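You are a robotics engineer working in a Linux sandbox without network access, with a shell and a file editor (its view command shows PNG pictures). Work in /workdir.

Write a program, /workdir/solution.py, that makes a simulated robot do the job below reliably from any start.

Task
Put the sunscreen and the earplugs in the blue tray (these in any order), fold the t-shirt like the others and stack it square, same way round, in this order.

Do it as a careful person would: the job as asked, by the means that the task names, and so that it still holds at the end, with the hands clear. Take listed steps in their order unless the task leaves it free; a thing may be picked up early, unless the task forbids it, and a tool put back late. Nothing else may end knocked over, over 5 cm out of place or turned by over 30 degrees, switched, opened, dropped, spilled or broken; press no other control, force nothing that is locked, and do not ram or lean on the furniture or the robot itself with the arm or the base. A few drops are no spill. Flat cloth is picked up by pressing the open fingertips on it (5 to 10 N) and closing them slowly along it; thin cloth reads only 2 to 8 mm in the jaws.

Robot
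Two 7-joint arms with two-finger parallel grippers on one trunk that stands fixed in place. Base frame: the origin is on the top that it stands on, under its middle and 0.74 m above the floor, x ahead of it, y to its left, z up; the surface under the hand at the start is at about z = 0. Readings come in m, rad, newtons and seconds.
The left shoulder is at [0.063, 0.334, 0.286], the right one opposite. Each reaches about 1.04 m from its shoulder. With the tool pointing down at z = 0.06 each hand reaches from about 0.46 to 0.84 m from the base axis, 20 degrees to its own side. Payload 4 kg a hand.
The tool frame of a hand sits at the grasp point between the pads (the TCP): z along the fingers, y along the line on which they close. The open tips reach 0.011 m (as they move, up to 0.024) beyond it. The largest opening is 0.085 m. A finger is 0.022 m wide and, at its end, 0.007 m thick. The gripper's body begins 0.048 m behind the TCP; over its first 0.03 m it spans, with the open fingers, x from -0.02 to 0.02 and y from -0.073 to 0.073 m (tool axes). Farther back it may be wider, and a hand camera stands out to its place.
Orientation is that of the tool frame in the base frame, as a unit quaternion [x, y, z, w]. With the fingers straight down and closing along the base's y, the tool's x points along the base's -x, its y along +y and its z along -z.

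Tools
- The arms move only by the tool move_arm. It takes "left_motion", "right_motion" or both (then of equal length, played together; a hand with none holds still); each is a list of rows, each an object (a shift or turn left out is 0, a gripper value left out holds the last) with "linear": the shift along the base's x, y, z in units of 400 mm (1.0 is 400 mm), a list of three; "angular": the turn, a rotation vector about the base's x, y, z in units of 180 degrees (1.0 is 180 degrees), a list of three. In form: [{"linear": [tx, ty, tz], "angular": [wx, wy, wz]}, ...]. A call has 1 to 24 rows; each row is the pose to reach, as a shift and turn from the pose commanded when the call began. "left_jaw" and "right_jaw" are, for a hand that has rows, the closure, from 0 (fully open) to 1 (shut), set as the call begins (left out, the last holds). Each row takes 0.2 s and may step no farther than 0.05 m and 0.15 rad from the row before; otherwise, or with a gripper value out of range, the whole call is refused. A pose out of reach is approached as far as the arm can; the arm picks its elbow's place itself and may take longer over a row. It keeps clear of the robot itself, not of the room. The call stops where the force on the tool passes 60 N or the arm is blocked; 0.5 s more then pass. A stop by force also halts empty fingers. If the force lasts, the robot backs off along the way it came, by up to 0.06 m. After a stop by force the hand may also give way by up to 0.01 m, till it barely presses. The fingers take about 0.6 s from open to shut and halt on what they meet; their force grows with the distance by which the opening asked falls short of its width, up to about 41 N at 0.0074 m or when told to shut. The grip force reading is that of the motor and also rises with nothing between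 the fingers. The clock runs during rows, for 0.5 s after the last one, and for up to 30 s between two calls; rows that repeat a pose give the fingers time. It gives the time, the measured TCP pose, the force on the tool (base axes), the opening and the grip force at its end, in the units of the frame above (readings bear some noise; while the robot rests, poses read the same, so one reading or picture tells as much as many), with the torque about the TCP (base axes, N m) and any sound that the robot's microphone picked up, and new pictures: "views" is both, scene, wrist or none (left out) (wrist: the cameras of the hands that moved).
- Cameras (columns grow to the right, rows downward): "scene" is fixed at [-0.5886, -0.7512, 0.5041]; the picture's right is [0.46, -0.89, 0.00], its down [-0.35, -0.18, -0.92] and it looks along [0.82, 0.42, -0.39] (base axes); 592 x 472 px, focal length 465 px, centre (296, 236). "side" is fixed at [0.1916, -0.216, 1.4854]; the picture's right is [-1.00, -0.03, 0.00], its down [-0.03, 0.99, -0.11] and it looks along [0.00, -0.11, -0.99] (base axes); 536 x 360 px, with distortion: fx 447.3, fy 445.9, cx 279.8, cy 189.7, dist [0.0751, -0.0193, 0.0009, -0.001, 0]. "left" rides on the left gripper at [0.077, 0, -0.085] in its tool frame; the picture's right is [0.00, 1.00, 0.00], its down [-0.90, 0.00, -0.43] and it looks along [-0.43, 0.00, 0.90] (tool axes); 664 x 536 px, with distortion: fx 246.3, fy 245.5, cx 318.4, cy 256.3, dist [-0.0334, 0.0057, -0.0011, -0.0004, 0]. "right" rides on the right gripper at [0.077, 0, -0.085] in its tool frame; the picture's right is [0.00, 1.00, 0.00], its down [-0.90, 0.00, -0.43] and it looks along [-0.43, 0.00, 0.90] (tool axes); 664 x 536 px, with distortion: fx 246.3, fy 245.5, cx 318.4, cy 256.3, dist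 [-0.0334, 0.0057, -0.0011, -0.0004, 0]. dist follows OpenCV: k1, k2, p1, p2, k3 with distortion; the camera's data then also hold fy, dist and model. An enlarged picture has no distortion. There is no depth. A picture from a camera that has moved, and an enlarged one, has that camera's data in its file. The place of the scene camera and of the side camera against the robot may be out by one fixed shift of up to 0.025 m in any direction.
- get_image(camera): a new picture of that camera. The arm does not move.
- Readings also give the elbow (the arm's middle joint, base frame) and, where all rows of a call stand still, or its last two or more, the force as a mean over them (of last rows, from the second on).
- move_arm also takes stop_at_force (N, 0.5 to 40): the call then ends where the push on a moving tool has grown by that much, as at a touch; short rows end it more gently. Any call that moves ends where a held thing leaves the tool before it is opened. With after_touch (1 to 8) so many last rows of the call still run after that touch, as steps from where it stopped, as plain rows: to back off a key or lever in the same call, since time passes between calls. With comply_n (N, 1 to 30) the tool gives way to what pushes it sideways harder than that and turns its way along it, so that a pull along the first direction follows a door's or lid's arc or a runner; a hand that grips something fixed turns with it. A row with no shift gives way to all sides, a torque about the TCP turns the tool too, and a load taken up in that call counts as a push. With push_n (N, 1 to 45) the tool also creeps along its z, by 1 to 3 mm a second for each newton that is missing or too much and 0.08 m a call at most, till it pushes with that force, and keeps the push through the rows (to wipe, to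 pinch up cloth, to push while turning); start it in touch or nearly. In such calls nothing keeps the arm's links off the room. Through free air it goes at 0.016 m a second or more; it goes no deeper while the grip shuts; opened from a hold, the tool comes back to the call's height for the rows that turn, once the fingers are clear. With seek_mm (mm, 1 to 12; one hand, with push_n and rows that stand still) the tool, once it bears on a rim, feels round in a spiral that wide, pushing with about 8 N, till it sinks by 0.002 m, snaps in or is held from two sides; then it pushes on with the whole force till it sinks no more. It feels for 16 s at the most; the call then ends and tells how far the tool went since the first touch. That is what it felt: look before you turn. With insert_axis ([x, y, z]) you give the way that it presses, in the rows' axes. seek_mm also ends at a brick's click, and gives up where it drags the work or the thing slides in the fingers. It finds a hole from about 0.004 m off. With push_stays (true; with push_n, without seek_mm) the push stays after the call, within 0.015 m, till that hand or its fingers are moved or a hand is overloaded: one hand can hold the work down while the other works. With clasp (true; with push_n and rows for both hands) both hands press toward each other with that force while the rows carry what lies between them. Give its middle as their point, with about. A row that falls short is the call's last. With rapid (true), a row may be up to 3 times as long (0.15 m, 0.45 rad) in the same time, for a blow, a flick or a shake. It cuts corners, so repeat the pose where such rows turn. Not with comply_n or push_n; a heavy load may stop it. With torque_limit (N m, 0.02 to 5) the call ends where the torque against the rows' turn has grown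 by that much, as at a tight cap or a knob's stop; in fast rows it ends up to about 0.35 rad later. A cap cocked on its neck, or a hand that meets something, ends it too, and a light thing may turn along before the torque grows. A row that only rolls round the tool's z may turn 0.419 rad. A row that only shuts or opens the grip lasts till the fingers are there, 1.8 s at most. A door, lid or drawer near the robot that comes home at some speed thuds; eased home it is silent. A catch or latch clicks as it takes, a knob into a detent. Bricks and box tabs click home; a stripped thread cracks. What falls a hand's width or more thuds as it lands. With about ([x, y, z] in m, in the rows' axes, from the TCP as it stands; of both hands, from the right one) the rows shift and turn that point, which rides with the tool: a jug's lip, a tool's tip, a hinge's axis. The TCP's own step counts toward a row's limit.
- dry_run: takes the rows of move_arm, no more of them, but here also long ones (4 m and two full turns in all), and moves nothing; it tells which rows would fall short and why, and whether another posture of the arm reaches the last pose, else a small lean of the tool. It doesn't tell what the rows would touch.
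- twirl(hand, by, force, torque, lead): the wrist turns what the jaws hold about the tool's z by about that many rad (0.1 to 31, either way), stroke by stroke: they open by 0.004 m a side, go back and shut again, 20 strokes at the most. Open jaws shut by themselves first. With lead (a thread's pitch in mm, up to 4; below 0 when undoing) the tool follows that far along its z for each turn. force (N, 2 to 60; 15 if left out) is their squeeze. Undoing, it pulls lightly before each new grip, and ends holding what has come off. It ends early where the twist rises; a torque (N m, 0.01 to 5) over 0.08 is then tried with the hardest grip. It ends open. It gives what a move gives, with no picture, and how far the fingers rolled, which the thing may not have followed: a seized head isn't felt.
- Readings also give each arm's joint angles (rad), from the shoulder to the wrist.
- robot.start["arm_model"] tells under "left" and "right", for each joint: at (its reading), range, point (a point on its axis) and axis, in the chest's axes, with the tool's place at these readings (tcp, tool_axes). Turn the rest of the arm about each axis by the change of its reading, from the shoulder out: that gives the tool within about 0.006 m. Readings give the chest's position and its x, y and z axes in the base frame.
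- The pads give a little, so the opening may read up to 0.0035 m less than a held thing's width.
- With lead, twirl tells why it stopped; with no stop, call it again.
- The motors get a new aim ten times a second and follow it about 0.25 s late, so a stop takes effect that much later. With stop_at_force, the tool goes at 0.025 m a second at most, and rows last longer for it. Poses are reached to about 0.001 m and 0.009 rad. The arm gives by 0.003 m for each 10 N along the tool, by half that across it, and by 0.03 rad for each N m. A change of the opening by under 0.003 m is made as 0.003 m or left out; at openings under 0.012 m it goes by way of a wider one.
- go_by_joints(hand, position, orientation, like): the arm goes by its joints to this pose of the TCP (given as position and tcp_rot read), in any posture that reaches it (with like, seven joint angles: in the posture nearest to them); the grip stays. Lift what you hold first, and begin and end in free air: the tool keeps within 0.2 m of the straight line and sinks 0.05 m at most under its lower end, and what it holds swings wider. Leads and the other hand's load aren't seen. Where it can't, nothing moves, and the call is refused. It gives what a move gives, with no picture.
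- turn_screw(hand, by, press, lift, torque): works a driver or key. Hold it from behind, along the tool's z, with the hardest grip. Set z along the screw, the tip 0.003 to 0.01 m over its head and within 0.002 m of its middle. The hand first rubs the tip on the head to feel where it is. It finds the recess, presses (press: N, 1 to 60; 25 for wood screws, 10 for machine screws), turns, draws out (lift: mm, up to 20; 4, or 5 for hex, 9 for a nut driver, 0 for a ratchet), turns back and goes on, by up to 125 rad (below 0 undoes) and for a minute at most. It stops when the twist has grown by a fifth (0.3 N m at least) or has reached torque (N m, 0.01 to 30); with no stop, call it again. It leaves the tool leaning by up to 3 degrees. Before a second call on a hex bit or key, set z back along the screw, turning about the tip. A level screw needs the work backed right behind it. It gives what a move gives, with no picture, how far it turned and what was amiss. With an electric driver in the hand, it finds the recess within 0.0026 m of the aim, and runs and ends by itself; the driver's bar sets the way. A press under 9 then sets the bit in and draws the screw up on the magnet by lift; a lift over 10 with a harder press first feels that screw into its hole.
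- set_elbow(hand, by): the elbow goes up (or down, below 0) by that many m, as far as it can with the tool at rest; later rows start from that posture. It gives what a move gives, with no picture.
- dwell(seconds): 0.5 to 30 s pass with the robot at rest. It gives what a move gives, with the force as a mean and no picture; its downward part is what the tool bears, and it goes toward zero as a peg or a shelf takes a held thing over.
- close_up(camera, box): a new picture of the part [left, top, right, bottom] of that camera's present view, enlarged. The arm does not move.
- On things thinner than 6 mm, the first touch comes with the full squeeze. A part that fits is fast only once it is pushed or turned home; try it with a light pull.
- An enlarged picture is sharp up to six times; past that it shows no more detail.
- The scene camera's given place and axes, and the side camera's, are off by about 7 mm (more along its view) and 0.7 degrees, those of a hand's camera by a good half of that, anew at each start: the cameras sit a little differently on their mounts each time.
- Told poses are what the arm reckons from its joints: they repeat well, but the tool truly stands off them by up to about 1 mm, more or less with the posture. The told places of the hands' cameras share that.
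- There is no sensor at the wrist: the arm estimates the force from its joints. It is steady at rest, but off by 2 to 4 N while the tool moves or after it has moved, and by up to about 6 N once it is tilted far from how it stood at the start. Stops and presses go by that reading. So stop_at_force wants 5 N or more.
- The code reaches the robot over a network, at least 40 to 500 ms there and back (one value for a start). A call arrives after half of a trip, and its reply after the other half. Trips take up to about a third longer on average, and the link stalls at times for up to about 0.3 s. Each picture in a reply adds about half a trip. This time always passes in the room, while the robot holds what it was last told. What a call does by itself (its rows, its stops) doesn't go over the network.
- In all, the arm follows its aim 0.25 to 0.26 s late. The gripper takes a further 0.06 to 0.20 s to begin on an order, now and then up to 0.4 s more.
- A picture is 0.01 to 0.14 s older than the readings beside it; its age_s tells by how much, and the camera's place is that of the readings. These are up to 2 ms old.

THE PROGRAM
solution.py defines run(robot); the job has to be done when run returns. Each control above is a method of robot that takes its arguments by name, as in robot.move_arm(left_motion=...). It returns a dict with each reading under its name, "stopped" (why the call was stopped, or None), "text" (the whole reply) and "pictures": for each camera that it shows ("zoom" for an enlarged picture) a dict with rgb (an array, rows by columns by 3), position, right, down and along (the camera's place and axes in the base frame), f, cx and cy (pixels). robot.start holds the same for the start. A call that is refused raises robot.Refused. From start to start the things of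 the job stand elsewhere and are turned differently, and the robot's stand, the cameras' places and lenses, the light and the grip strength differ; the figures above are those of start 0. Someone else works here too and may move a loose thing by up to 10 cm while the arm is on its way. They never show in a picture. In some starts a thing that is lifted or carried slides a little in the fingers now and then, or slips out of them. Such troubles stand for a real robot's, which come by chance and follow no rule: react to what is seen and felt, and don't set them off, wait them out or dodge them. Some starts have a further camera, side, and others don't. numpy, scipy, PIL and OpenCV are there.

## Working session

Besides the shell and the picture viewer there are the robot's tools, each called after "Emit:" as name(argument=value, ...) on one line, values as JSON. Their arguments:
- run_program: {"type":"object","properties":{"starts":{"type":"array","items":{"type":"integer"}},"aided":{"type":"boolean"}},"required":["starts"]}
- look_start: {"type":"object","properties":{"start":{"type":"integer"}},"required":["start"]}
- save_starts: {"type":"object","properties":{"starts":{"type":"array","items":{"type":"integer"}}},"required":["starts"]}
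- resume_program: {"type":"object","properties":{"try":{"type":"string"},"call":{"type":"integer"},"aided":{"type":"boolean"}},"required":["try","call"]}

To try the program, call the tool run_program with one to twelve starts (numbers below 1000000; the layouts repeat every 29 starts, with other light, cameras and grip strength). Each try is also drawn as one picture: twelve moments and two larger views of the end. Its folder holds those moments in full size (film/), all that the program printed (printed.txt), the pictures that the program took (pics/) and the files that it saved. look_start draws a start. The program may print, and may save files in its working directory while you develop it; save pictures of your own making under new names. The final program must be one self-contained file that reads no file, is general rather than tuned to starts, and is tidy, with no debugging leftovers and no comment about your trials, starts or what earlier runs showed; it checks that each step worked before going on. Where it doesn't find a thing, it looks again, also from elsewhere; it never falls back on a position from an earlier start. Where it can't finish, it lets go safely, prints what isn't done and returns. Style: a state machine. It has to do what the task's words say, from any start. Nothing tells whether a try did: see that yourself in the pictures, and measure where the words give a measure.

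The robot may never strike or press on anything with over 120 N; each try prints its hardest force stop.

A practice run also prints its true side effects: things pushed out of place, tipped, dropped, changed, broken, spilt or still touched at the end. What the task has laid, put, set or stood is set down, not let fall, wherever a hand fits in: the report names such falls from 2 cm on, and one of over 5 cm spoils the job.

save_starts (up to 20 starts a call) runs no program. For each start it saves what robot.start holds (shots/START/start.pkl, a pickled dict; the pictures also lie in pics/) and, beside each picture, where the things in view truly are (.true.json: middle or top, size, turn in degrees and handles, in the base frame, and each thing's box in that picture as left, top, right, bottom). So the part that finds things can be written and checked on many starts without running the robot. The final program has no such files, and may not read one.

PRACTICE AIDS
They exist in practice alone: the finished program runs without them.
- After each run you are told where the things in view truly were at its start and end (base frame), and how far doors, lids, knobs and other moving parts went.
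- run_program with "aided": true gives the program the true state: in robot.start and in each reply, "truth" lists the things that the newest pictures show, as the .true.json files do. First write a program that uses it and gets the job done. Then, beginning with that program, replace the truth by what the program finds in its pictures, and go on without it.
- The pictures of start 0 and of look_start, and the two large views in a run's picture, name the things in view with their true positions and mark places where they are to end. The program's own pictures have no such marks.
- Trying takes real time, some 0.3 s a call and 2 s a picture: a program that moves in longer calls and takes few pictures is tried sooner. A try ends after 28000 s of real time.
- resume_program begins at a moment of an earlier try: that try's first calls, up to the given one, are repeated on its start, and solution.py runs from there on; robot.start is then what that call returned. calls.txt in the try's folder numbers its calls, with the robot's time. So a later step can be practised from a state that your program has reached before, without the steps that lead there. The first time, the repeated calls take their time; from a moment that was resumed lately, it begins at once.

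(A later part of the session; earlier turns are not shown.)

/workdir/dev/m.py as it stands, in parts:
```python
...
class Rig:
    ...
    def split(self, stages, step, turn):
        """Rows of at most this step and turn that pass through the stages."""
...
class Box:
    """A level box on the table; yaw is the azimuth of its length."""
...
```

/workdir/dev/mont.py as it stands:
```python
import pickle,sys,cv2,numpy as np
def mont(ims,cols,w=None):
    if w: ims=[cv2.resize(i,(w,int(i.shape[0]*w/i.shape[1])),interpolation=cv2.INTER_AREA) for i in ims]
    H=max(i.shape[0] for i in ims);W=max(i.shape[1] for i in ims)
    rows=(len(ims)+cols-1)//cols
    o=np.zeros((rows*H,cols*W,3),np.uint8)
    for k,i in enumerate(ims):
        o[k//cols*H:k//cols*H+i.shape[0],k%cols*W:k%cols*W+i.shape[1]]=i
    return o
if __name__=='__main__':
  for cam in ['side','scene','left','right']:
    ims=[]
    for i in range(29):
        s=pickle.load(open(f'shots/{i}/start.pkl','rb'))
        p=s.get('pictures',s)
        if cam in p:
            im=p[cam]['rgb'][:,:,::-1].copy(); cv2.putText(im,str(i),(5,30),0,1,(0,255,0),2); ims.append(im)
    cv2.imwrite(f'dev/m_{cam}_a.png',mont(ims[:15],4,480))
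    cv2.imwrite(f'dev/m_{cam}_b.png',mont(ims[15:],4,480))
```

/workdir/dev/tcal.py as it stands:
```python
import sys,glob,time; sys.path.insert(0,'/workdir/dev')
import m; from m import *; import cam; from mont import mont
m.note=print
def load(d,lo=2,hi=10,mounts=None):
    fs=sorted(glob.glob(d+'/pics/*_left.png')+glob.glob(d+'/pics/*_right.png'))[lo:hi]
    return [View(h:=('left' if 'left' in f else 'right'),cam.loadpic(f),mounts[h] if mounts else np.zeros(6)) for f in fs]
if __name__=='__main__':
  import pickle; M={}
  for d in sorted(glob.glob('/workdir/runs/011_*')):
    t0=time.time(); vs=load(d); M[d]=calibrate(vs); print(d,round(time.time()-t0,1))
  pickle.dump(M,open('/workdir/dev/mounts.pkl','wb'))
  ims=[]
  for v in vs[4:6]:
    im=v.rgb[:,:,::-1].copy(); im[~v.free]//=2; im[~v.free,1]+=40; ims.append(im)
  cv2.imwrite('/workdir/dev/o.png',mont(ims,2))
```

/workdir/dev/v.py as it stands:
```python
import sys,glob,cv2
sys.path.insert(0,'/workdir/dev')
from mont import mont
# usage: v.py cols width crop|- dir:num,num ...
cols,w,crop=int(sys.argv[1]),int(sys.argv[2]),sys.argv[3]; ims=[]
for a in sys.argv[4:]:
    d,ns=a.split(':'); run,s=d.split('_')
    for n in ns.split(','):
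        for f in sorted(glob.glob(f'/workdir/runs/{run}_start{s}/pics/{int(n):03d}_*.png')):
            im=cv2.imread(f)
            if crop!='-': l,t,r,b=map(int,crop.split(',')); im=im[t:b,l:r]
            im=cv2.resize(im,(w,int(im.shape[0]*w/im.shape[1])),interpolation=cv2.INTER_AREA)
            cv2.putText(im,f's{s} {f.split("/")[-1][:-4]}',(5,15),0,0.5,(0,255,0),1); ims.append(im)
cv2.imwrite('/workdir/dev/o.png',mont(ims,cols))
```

View /workdir/dev/o.png

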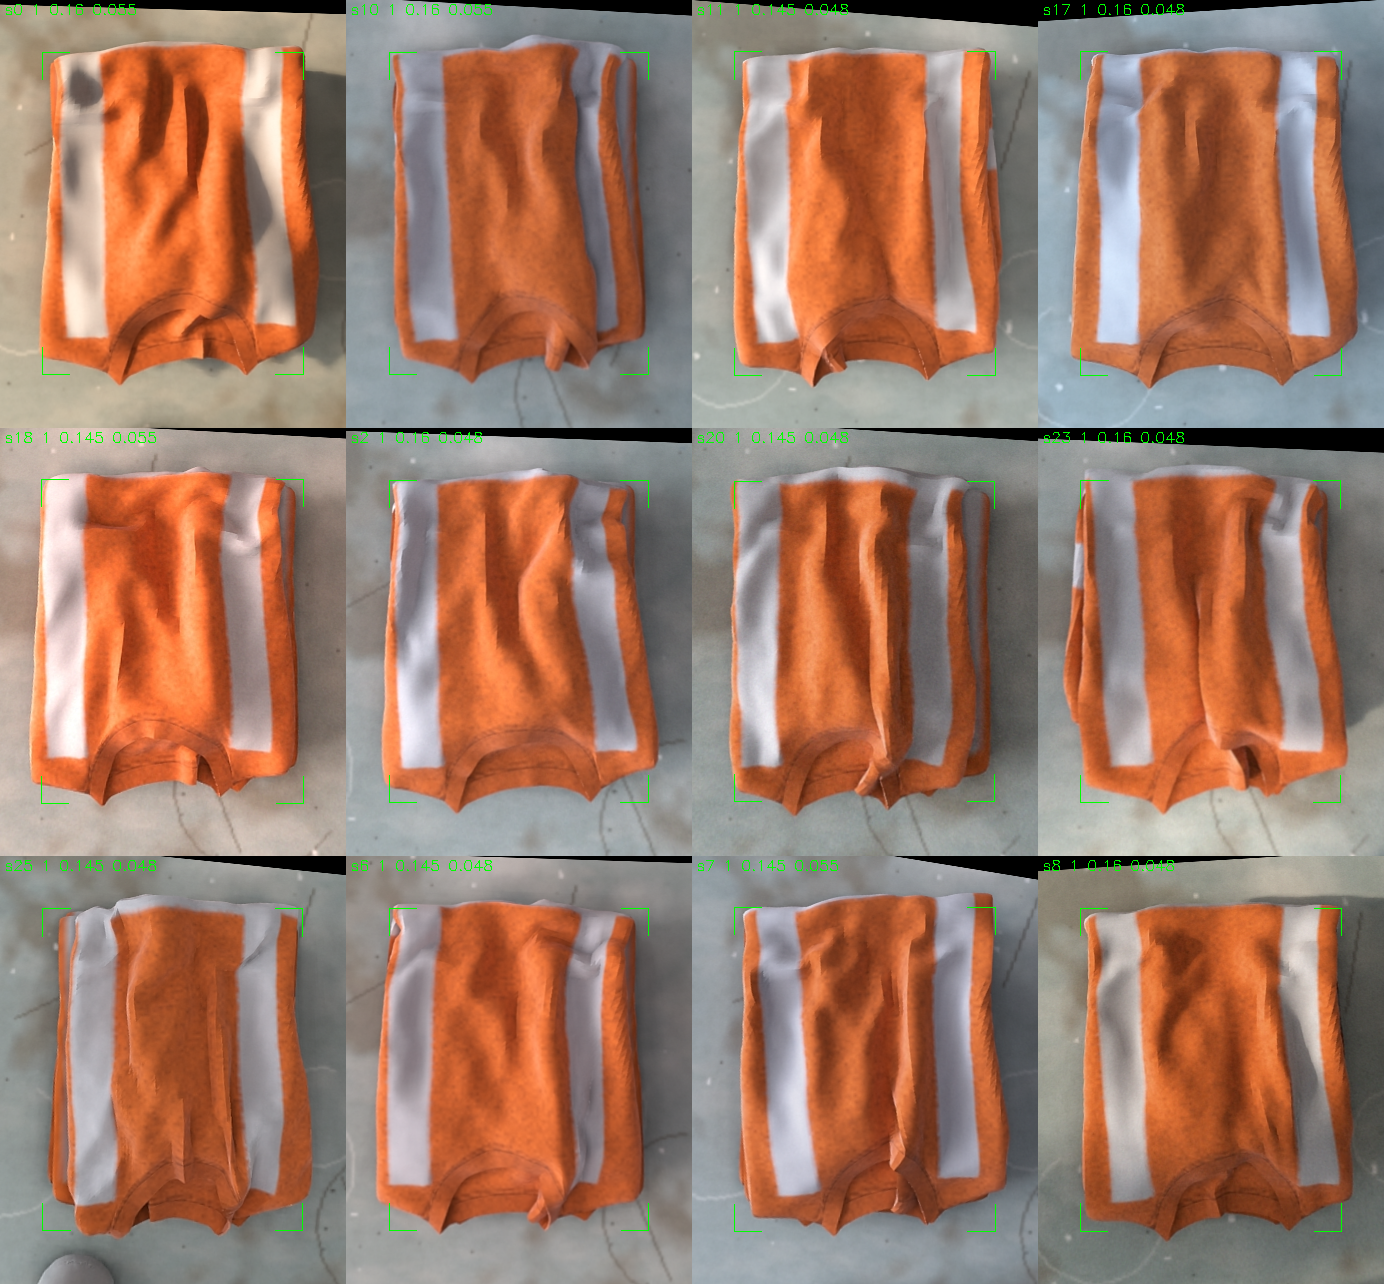

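```bash
cd /workdir/runs && ls 015_start17 015_start17/film; python -c "
from PIL import Image
im=Image.open('015_start17/film.png'); print(im.size)
"; grep -n "missed\|still" 015_start0/log.txt | head -20; cat 015_start17/calls.txt | sed -n 100,160p | cut -c1-100
```

```text
015_start17:
calls.txt
film
film.png
log.txt
pics
printed.txt
solution.py
stack1.pkl

015_start17/film:
00_0s.png
01_18s.png
02_47s.png
03_60s.png
04_85s.png
05_103s.png
06_122s.png
07_150s.png
08_179s.png
09_201s.png
10_239s.png
11_276s.png
(1280, 1000)
23:      still 0.67 [0.002, 0.0, 0.0]
25:      still 0.69 [0.002, 0.001, 0.0]
27:      still 0.69 [0.002, 0.0, 0.0]
55:      still 0.64 [-0.033, 0.023, 0.0]
78:      still 0.81 [0.0, -0.001, 0.0]
80:      still 0.56 [-0.001, -0.002, 0.0]
82:      still 0.59 [-0.001, -0.001, 0.0]
100 180.0 s move_arm
101 182.3 s move_arm
102 182.4 s get_image
103 182.5 s get_image
104 185.2 s move_arm
105 185.3 s get_image
106 187.0 s move_arm
107 187.0 s get_image
108 189.0 s move_arm
109 189.0 s get_image
110 192.3 s go_by_joints
111 194.0 s go_by_joints
112 194.9 s move_arm
113 195.0 s get_image
114 195.1 s get_image
115 198.6 s go_by_joints
116 200.5 s move_arm
117 201.7 s move_arm
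118 202.6 s move_arm
119 204.4 s move_arm
120 206.8 s move_arm
121 207.9 s move_arm
122 210.9 s move_arm
123 213.0 s move_arm
124 214.9 s move_arm
125 216.6 s move_arm
126 219.6 s move_arm
127 224.4 s move_arm
128 228.3 s move_arm
129 231.3 s move_arm
130 235.9 s move_arm
131 238.7 s move_arm
132 240.6 s move_arm
133 243.2 s move_arm
134 250.1 s go_by_joints
135 253.2 s go_by_joints
136 254.3 s move_arm
137 254.4 s get_image
138 256.1 s move_arm
139 256.2 s get_image
140 257.4 s move_arm
141 257.4 s get_image
142 259.0 s close_up
143 262.4 s go_by_joints
144 264.8 s go_by_joints
145 266.1 s move_arm
146 266.1 s get_image
147 266.2 s get_image
148 269.4 s move_arm
149 269.4 s get_image
150 269.5 s get_image
151 271.8 s move_arm
152 271.9 s get_image
153 271.9 s get_image
154 275.9 s move_arm
155 276.0 s get_image
156 276.1 s get_image
```

View /workdir/runs/015_start17/film.png

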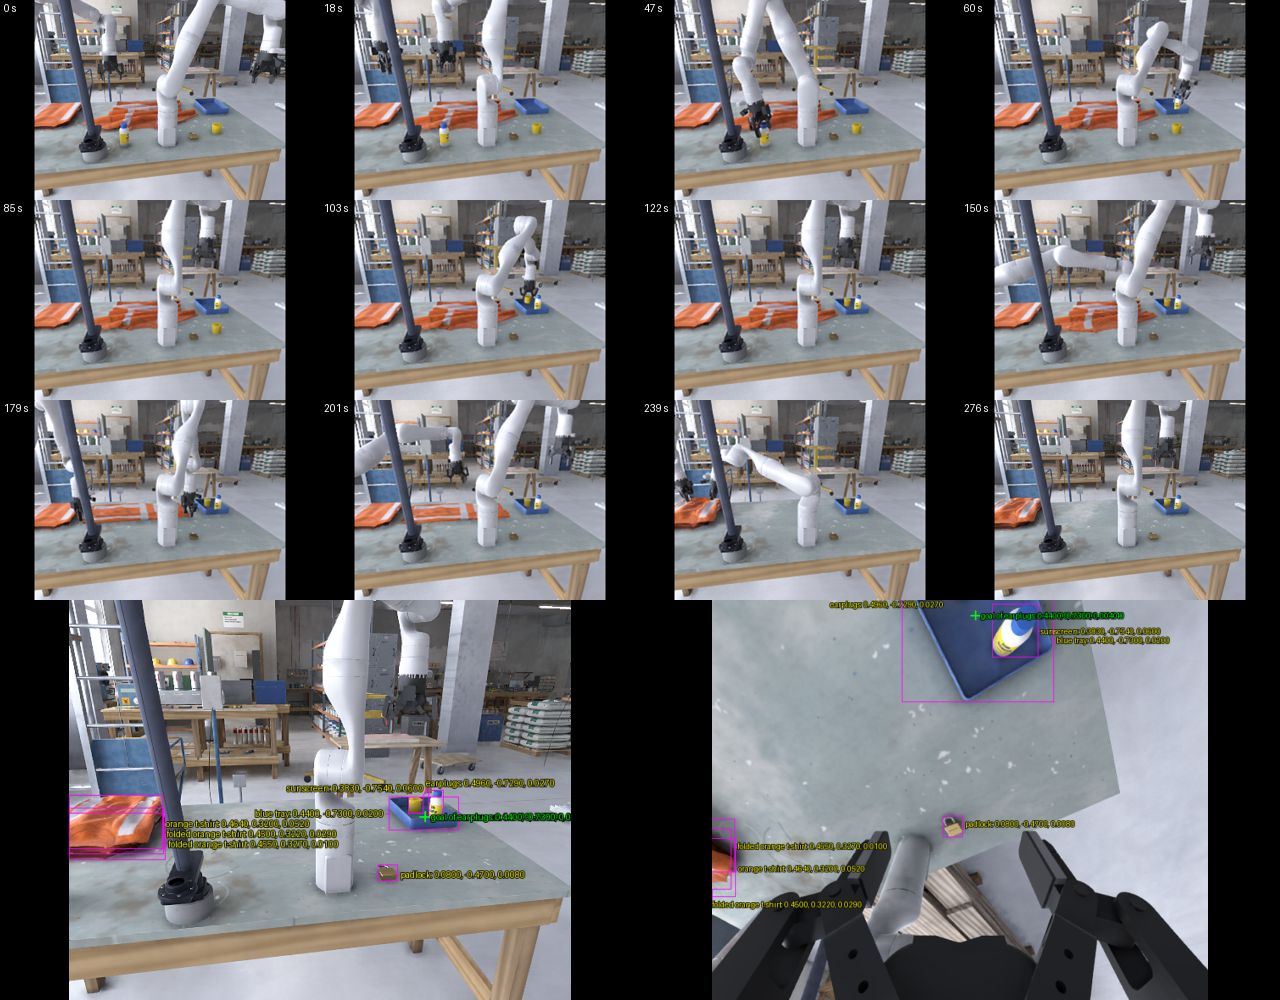

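```bash
cd /workdir/runs && for s in 17 20 25 2; do echo s$s; grep -A1 "STATE" 015_start$s/log.txt | grep -o "STATE.*\|w=[0-9]*" | tr '\n' ' '; tail -3 015_start$s/log.txt | grep -o "w=[0-9]*" | tail -1; done; sed -n '/STATE stack/,$p' 015_start20/log.txt | cut -c1-230 | head -40; sed -n 48,62p 015_start0/log.txt | cut -c1-200
```

```text
s17
STATE survey w=9 STATE stow w=81 STATE survey w=144 STATE stow w=200 STATE survey w=250 STATE fold_sides w=303 STATE check_strip w=1082 STATE fetch_pile w=1090 STATE stack w=1108 STATE check_stack w=2598 STATE return_pile STATE survey w=2617 w=
s20
STATE survey w=9 STATE fold_sides w=87 STATE check_strip w=1024 STATE fetch_pile w=1033 STATE stack w=1121 STATE check_stack w=2497 STATE return_pile w=2527 STATE return_pile w=2706
s25
STATE survey w=9 STATE fold_sides w=93 STATE check_strip w=1003 STATE fetch_pile w=1011 STATE stack w=1031 STATE check_stack w=2374 STATE return_pile w=2388
s2
STATE survey w=7 STATE stow w=92 STATE survey w=168 STATE stow w=238 STATE survey w=292 STATE fold_sides w=349 STATE check_strip w=1232 STATE fetch_pile w=1242 STATE stack w=1285 STATE check_stack w=3012 STATE return_pile w=3042 STATE return_pile STATE survey w=3192 w=
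      STATE stack
[54 t=129.1 w=1121] | l [0.452, 0.312, 0.419] F[2.6, -1.5, 0.2] o85.1 g0 | r [0.439, -0.078, 0.417] F[0.4, -0.1, 0.5] o85.1 g0 
      like [0.04, 0.19, 0.0, 1.28, 0.0, 1.67, -0.04] got [0.04, 0.192, -0.003, 1.285, 0.003, 1.667, -0.042]
[55 t=130.8 w=1124] | l [0.452, 0.313, 0.42] F[2.6, -1.5, 0.2] o85.1 g0 | r [0.452, -0.087, 0.419] F[0.2, 1.2, 0.8] o85.1 g0 
      like [0.55, 0.37, 0.0, 1.04, 0.0, 1.73, -0.55] got [0.553, 0.368, 0.002, 1.042, 0.002, 1.733, -0.55]
[56 t=131.6 w=1125] | l [0.452, 0.314, 0.42] F[2.6, -1.5, 0.3] o85.1 g0 | r [0.452, -0.087, 0.421] F[-0.3, 1.5, 0.1] o85.1 g0 
      strip Box(centre=array([0.49000001, 0.081     , 0.        ]), yaw=90.0, length=0.6360000033378601, width=0.286000039100647, top=0.0) edges -0.136 0.14 tips [-0.317, 0.002]
      middle [0.488, 0.134, 0.0] 180.0 (180.0, array([-0.,  0.,  0.])) -86.0
[59 t=135.8 w=1134] | l [0.401, 0.66, 0.35] F[0.6, -0.7, 0.3] o85.1 g0 | r [0.452, -0.087, 0.42] F[-0.4, 1.4, 0.0] o85.1 g0 
      like [-0.77, 0.39, -0.0, 1.23, 0.0, 1.52, 0.42] got [-0.771, 0.393, 0.0, 1.225, 0.0, 1.527, 0.428]
[60 t=137.8 w=1137] | l [0.4, 0.66, 0.35] F[0.4, -0.7, 0.2] o85.1 g0 | r [0.56, 0.134, 0.201] F[-0.4, 1.2, 0.3] o85.1 g0 
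[61 t=139.0 w=1139] | l [0.4, 0.66, 0.35] F[0.5, -0.7, 0.2] o85.1 g0 | r [0.561, 0.134, 0.102] F[-0.1, 1.1, 0.3] o60.4 g0 
[62 t=140.2 w=1149] | l [0.4, 0.66, 0.35] F[0.4, -0.8, 0.1] o85.1 g0 | r [0.56, 0.134, 0.037] F[-0.4, 0.1, -1.2] o60.4 g0 
[63 t=141.9 w=1183] | l [0.4, 0.66, 0.35] F[0.5, -0.8, 0.1] o85.1 g0 | r [0.561, 0.134, 0.023] F[-1.3, 0.1, 4.3] o60.4 g1 
[64 t=144.3 w=1240] | l [0.4, 0.66, 0.35] F[0.5, -0.8, 0.1] o85.1 g0 | r [0.562, 0.136, 0.028] F[-0.3, 1.2, 8.7] o6.5 g32 
[65 t=145.5 w=1269] | l [0.4, 0.66, 0.35] F[0.5, -0.8, 0.1] o85.1 g0 | r [0.558, 0.132, 0.033] F[0.5, 1.8, -0.5] o6.5 g32 
[66 t=149.5 w=1337] | l [0.335, 0.135, 0.24] F[0.8, -1.4, 0.6] o85.1 g0 | r [0.558, 0.132, 0.034] F[-0.3, 1.5, -0.2] o6.5 g32 
[67 t=151.6 w=1374] | l [0.415, 0.134, 0.1] F[0.8, -0.9, 0.6] o60.4 g0 | r [0.558, 0.132, 0.034] F[-0.3, 1.4, 0.3] o6.5 g32 
[68 t=152.7 w=1393] | l [0.415, 0.134, 0.036] F[1.8, -0.8, 0.5] o60.4 g0 | r [0.558, 0.132, 0.034] F[-0.3, 1.3, 0.3] o6.5 g32 
[69 t=154.4 w=1420] | l [0.419, 0.134, 0.025] F[-0.1, -1.4, 9.3] o60.8 g2 | r [0.558, 0.132, 0.034] F[-0.2, 1.4, 0.2] o6.5 g32 
[70 t=156.6 w=1470] | l [0.419, 0.132, 0.03] F[1.1, -3.0, 9.6] o7.2 g27 | r [0.558, 0.132, 0.034] F[-0.2, 1.4, 0.3] o6.5 g32 
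[71 t=159.7 w=1537] | l [0.414, 0.136, 0.456] F[2.6, -1.1, -0.4] o6.8 g25 | r [0.558, 0.132, 0.454] F[-2.2, -0.2, -2.0] o6.5 g32 
[72 t=164.7 w=1852] | l [0.182, 0.569, 0.457] F[0.8, -2.2, -0.4] o6.5 g25 | r [0.191, 0.421, 0.454] F[-1.9, 0.8, -2.6] o6.5 g32 
[73 t=169.3 w=2192] | l [0.556, 0.596, 0.076] F[-0.4, -2.3, 6.1] o6.8 g26 | r [0.564, 0.449, 0.077] F[-6.3, -0.9, 5.1] o6.5 g32 
[74 t=171.6 w=2404] | l [0.557, 0.596, 0.077] F[1.1, -1.2, -1.1] o52.8 g0 | r [0.565, 0.449, 0.08] F[-1.6, 0.0, -0.8] o53.2 g0 
[75 t=173.6 w=2459] | l [0.556, 0.594, 0.172] F[1.1, -0.4, 1.8] o52.8 g0 | r [0.565, 0.447, 0.17] F[-2.1, -0.7, -1.7] o53.2 g0 
[76 t=176.0 w=2466] | l [0.506, 0.695, 0.271] F[-0.1, -1.8, -0.5] o52.8 g0 | r [0.486, 0.298, 0.269] F[0.3, 0.2, -1.8] o53.2 g0 
[77 t=183.0 w=2479] | l [0.506, 0.695, 0.271] F[0.0, -1.8, -0.5] o52.8 g0 | r [0.45, -0.349, 0.419] F[-0.2, 1.8, 0.3] o53.2 g0 
      like [-0.05, 0.19, -0.0, 1.29, 0.0, 1.67, 0.05] got [-0.079, 0.188, -0.031, 1.288, 0.005, 1.667, 0.045]
[78 t=189.5 w=2494] | l [0.406, 0.51, 0.42] F[1.4, -1.1, 0.1] o52.8 g0 | r [0.451, -0.349, 0.419] F[-0.1, 1.9, 0.2] o53.2 g0 
      like [-0.48, 0.18, 0.0, 1.29, 0.0, 1.67, 0.48] got [-0.461, 0.185, 0.03, 1.29, -0.007, 1.669, 0.492]
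      STATE check_stack
[79 t=191.5 w=2497] | l [0.383, 0.412, 0.42] F[0.7, -0.7, 0.5] o84.7 g0 | r [0.451, -0.349, 0.419] F[-0.1, 1.9, 0.3] o53.2 g0 
[81 t=193.2 w=2504] | l [0.368, 0.612, 0.42] F[1.7, -0.8, 0.5] o84.7 g0 | r [0.451, -0.349, 0.419] F[-0.1, 1.9, 0.2] o53.2 g0 
[83 t=194.6 w=2510] | l [0.376, 0.511, 0.42] F[2.6, -1.1, 0.3] o84.7 g0 | r [0.451, -0.349, 0.419] F[0.0, 1.8, 0.2] o53.2 g0 
      track 0.145 [0.403, 0.546, 0.0] 5.5
      STATE return_pile
[86 t=200.0 w=2527] | l [0.433, 0.316, 0.06] F[2.5, -1.3, 0.9] o84.7 g0 | r [0.451, -0.349, 0.419] F[0.0, 1.7, 0.2] o53.2 g0 
[87 t=202.4 w=2531] | l [0.432, 0.326, 0.02] F[1.9, -2.1, 0.0] o84.7 g0 | r [0.451, -0.349, 0.419] F[0.0, 1.8, 0.3] o53.2 g0 
[88 t=207.6 w=2655] | l [0.389, 0.578, 0.021] F[1.7, -3.7, -0.5] o85.1 g1 | r [0.451, -0.349, 0.419] F[-0.1, 1.8, 0.3] o53.2 g0 
[44 t=105.2 w=231] | l [0.4, 0.66, 0.35] F[-1.4, 0.7, 1.3] o85.3 g0 | r [0.271, -0.58, 0.34] F[0.8, -0.3, 0.7] o85.3 g0 
      like [-0.77, 0.39, -0.0, 1.23, 0.0, 1.52, 0.42] got [-0.773, 0.393, -0.002, 1.227, 0.0, 1.525, 0.422]
[45 t=109.1 w=237] | l [0.4, 0.66, 0.35] F[-1.5, 0.6, 1.2] o85.3 g0 | r [0.083, -0.612, 0.21] F[0.2, 0.0, -0.5] o85.3 g0 
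      like [-1.49, 0.07, 0.0, 2.13, 0.0, 0.94, -0.08] got [-1.47, 0.072, 0.03, 2.133, -0.005, 0.942, -0.068]
      dry every row is in reach
      dry every row is in reach
[46 t=111.8 w=241] | l [0.4, 0.66, 0.35] F[-1.3, 0.6, 1.1] o85.3 g0 | r [0.082, -0.612, 0.117] F[-0.6, -1.3, 0.0] o85.3 g0 
      still 0.64 [-0.033, 0.023, 0.0]
[48 t=113.2 w=246] | l [0.4, 0.66, 0.35] F[-1.3, 0.6, 1.1] o85.3 g0 | r [0.082, -0.612, 0.117] F[-0.5, -1.3, 0.0] o85.3 g0 
[49 t=115.1 w=248] | l [0.4, 0.66, 0.35] F[-1.5, 0.6, 1.2] o85.3 g0 | r [0.082, -0.612, 0.21] F[-1.0, -0.6, -0.3] o85.3 g0 
      STATE survey
[50 t=116.8 w=250] | l [0.45, 0.62, 0.42] F[0.7, 0.9, 0.3] o85.3 g0 | r [0.082, -0.612, 0.21] F[-0.8, -0.8, 0.0] o85.3 g0 
      like [-0.64, 0.44, 0.0, 0.94, -0.0, 1.77, 0.64] got [-0.644, 0.436, -0.009, 0.937, 0.005, 1.768, 0.642]
[51 t=120.6 w=255] | l [0.45, 0.62, 0.42] F[0.6, 1.0, 0.4] o85.3 g0 | r [0.45, -0.58, 0.42] F[0.4, -1.9, 0.1] o85.3 g0 
      like [-0.57, 0.37, 0.0, 1.03, 0.0, 1.74, 0.57] got [-0.576, 0.37, -0.005, 1.037, 0.002, 1.73, 0.574]
```

```bash
cd /workdir/dev && python sp.py 015 6 0.0016
```

```text
(no output)
```

View /workdir/dev/o.png

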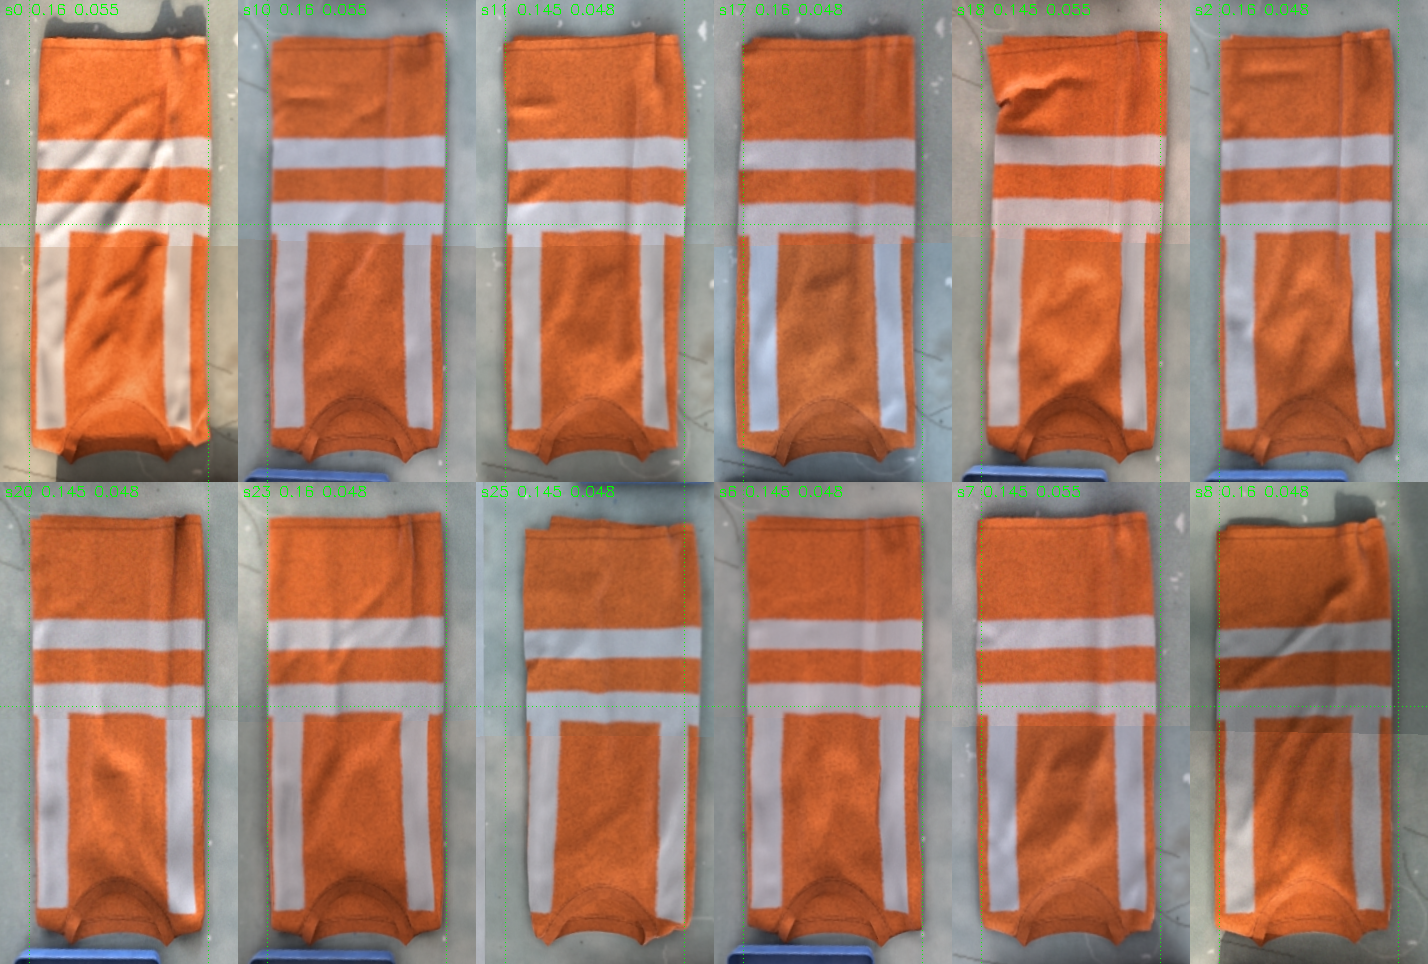

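```bash
cd /workdir/dev && ls ../runs/015_start20/pics | tr '\n' ' '; python - <<'E'
import re
for s in (20,23,10,2):
    L=open(f'/workdir/runs/015_start{s}/log.txt').read()
    i=L.index('STATE stack'); print(s,re.findall(r'strip Box.*',L[i:])[0][:200], re.findall(r'track .*',L[:i])[-1])
E
```

```text
000_left.json 000_left.png 000_right.json 000_right.png 000_scene.json 000_scene.png 000_side.json 000_side.png 006_left.json 006_left.png 007_right.json 007_right.png 009_left.json 009_left.png 010_right.json 010_right.png 013_left.json 013_left.png 014_right.json 014_right.png 016_left.json 016_left.png 017_right.json 017_right.png 023_left.json 023_left.png 024_right.json 024_right.png 026_left.json 026_left.png 027_right.json 027_right.png 053_left.json 053_left.png 054_right.json 054_right.png 056_left.json 056_left.png 059_left.json 059_left.png 061_left.json 061_left.png 069_left.json 069_left.png 074_left.json 074_left.png 075_right.json 075_right.png 103_left.json 103_left.png 106_left.json 106_left.png 108_left.json 108_left.png 109_zoom.json 109_zoom.png 116_left.json 116_left.png 20 strip Box(centre=array([0.49000001, 0.081     , 0.        ]), yaw=90.0, length=0.6360000033378601, width=0.286000039100647, top=0.0) edges -0.136 0.14 tips [-0.317, 0.002] track 0.047 [0.406, 0.51, 0.0] 4.0
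23 strip Box(centre=array([0.48706695, 0.06423849, 0.        ]), yaw=92.01459836959839, length=0.6077960987091064, width=0.29753574323654175, top=0.0) edges -0.144 0.145 tips [-0.3012, 0.0077] track 0.055 [0.411, 0.504, 0.0] 2.0
10 strip Box(centre=array([0.47891891, 0.05506071, 0.        ]), yaw=92.97372603416443, length=0.5732297558784485, width=0.2992874343395233, top=0.0) edges -0.146 0.132 tips [-0.2835, -0.0014] track 0.046 [0.44, 0.507, 0.0] 3.0
2 strip Box(centre=array([0.4832361 , 0.00493744, 0.        ]), yaw=90.20174831151962, length=0.6793689985275269, width=0.2817447443008423, top=0.0) edges -0.14 0.137 tips [-0.336, -0.0056] track 0.029 [0.442, 0.506, 0.0] 2.0
```

```bash
cd /workdir/dev && ls ../runs/015_start10/pics | tr '\n' ' ' | grep -o "1[23][0-9]_left.png" | tr '\n' ' '; python v.py 2 664 - 015_20:53,74 015_10:$(ls ../runs/015_start10/pics | grep _right.png | sed 's/_.*//' | tail -5 | head -1 | awk '{print $1-1}') 015_25:$(ls ../runs/015_start25/pics | grep _right.png | sed 's/_.*//' | tail -1)
```

```text
127_left.png 131_left.png 133_left.png 135_left.png 
```

View /workdir/dev/o.png

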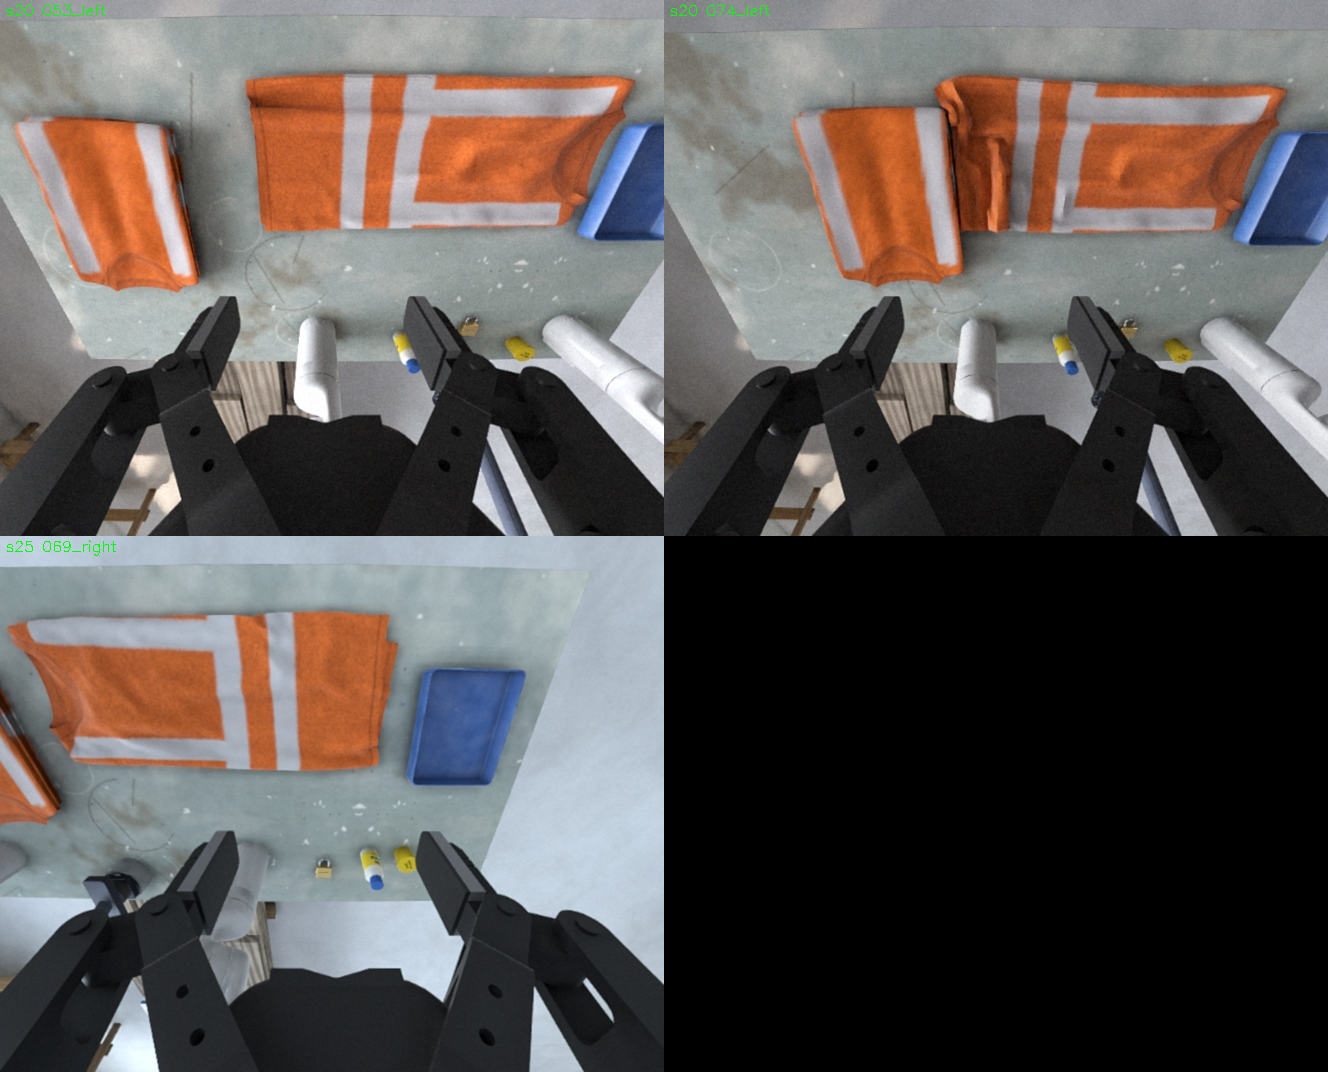

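```bash
cd /workdir/dev && python - <<'E'
import pickle,json
for s in (17,20):
    D=pickle.load(open(f'/workdir/runs/015_start{s}/stack1.pkl','rb')); T=D['truth']; T=T.get('things',T) if isinstance(T,dict) else T
    for t in T: print(json.dumps(t))
    print()
E
python - <<'E'
import json,glob
f=sorted(glob.glob('/workdir/shots/0/*/*.true.json')+glob.glob('/workdir/shots/0/*.true.json'))
for x in f[:4]:
    T=json.load(open(x)); T=T.get('things',T) if isinstance(T,dict) else T
    for t in T:
        if 'shirt' in t['name']: print(x.split('/')[-1],json.dumps(t))
E
```

```text
{"name": "sunscreen", "centre": [0.383, -0.754, 0.06], "size": [0.042, 0.042, 0.112], "yaw": 123.0, "tilt": 0, "foot_top_z": [0.004, 0.116]}
{"name": "blue tray", "top": [0.44, -0.73, 0.004], "size": [0.16, 0.21], "yaw": 90.0}
{"name": "earplugs", "centre": [0.496, -0.729, 0.027], "size": [0.051, 0.051, 0.046], "yaw": -62.0, "tilt": 0, "foot_top_z": [0.004, 0.05]}
{"name": "orange t-shirt", "centre": [0.464, 0.32, 0.052], "corners": [[0.304, 0.166, 0.028], [0.62, 0.181, 0.054], [0.629, 0.443, 0.05], [0.305, 0.487, 0.045]], "top_z": 0.081, "own_corners": [[0.333, 0.267, 0.048], [0.351, 0.366, 0.049], [0.361, 0.361, 0.056], [0.378, 0.315, 0.056]], "lies_open": 0.3, "neck": [0.284, 0.329, 0.041]}
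{"name": "folded orange t-shirt", "centre": [0.45, 0.322, 0.029], "size": [0.286, 0.372, 0.02], "yaw": 87.0, "tilt": 0, "foot_top_z": [0.02, 0.039]}
{"name": "folded orange t-shirt", "centre": [0.455, 0.327, 0.01], "size": [0.286, 0.372, 0.02], "yaw": 85.0, "tilt": 0, "foot_top_z": [0.0, 0.02]}

{"name": "sunscreen", "centre": [0.04, 0.106, 0.056], "size": [0.042, 0.042, 0.112], "yaw": 115.0, "tilt": 0, "foot_top_z": [0.0, 0.112]}
{"name": "blue tray", "top": [0.44, -0.33, 0.004], "size": [0.16, 0.21], "yaw": 90.0}
{"name": "earplugs", "centre": [0.01, -0.218, 0.023], "size": [0.051, 0.051, 0.046], "yaw": -114.0, "tilt": 0, "foot_top_z": [0.0, 0.046]}
{"name": "orange t-shirt", "centre": [0.425, 0.522, 0.057], "corners": [[0.231, 0.638, 0.043], [0.254, 0.4, 0.046], [0.59, 0.421, 0.058], [0.567, 0.659, 0.068]], "top_z": 0.098, "own_corners": [[0.321, 0.444, 0.049], [0.329, 0.529, 0.052], [0.324, 0.529, 0.058], [0.316, 0.489, 0.068]], "lies_open": 0.27, "neck": [0.242, 0.502, 0.041]}
{"name": "folded orange t-shirt", "centre": [0.404, 0.505, 0.029], "size": [0.286, 0.372, 0.02], "yaw": 93.0, "tilt": 0, "foot_top_z": [0.02, 0.039]}
{"name": "blue tray", "centre": [0.44, -0.33, 0.02], "size": [0.17, 0.22, 0.04], "yaw": 90.0, "tilt": 0, "foot_top_z": [0.0, 0.04]}
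{"name": "folded orange t-shirt", "centre": [0.409, 0.511, 0.01], "size": [0.286, 0.372, 0.02], "yaw": 90.0, "tilt": 0, "foot_top_z": [0.0, 0.02]}

000_left.true.json {"name": "orange t-shirt", "centre": [0.414, -0.278, 0.011], "corners": [[0.301, 0.089, 0.009], [0.337, -0.611, 0.002], [0.64, -0.563, 0.002], [0.625, -0.079, 0.026]], "top_z": 0.04, "own_corners": [[0.64, -0.563, 0.002], [0.62, -0.086, 0.001], [0.301, 0.089, 0.009], [0.329, -0.6, 0.001]], "lies_open": 0.65, "neck": [0.217, -0.243, 0.002], "box": [-36, 36, 434, 340]}
000_left.true.json {"name": "folded orange t-shirt", "centre": [0.365, 0.308, 0.029], "size": [0.286, 0.372, 0.02], "yaw": 92.0, "tilt": 0, "foot_top_z": [0.02, 0.039], "box": [457, 29, 671, 304]}
000_right.true.json {"name": "orange t-shirt", "centre": [0.414, -0.278, 0.011], "corners": [[0.301, 0.089, 0.009], [0.337, -0.611, 0.002], [0.64, -0.563, 0.002], [0.625, -0.079, 0.026]], "top_z": 0.04, "own_corners": [[0.64, -0.563, 0.002], [0.62, -0.086, 0.001], [0.301, 0.089, 0.009], [0.329, -0.6, 0.001]], "lies_open": 0.65, "neck": [0.217, -0.243, 0.002], "box": [204, -23, 673, 318]}
000_right.true.json {"name": "folded orange t-shirt", "centre": [0.365, 0.308, 0.029], "size": [0.286, 0.372, 0.02], "yaw": 92.0, "tilt": 0, "foot_top_z": [0.02, 0.039]}
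000_scene.true.json {"name": "orange t-shirt", "centre": [0.414, -0.278, 0.011], "corners": [[0.301, 0.089, 0.009], [0.337, -0.611, 0.002], [0.64, -0.563, 0.002], [0.625, -0.079, 0.026]], "top_z": 0.04, "own_corners": [[0.64, -0.563, 0.002], [0.62, -0.086, 0.001], [0.301, 0.089, 0.009], [0.329, -0.6, 0.001]], "lies_open": 0.65, "neck": [0.217, -0.243, 0.002], "box": [167, 204, 438, 290]}
000_scene.true.json {"name": "folded orange t-shirt", "centre": [0.365, 0.308, 0.029], "size": [0.286, 0.372, 0.02], "yaw": 92.0, "tilt": 0, "foot_top_z": [0.02, 0.039], "box": [52, 189, 195, 239]}
000_side.true.json {"name": "orange t-shirt", "centre": [0.414, -0.278, 0.011], "corners": [[0.301, 0.089, 0.009], [0.337, -0.611, 0.002], [0.64, -0.563, 0.002], [0.625, -0.079, 0.026]], "top_z": 0.04, "own_corners": [[0.64, -0.563, 0.002], [0.62, -0.086, 0.001], [0.301, 0.089, 0.009], [0.329, -0.6, 0.001]], "lies_open": 0.65, "neck": [0.217, -0.243, 0.002], "box": [138, 110, 278, 333]}
000_side.true.json {"name": "folded orange t-shirt", "centre": [0.365, 0.308, 0.029], "size": [0.286, 0.372, 0.02], "yaw": 92.0, "tilt": 0, "foot_top_z": [0.02, 0.039], "box": [160, 356, 277, 381]}
```

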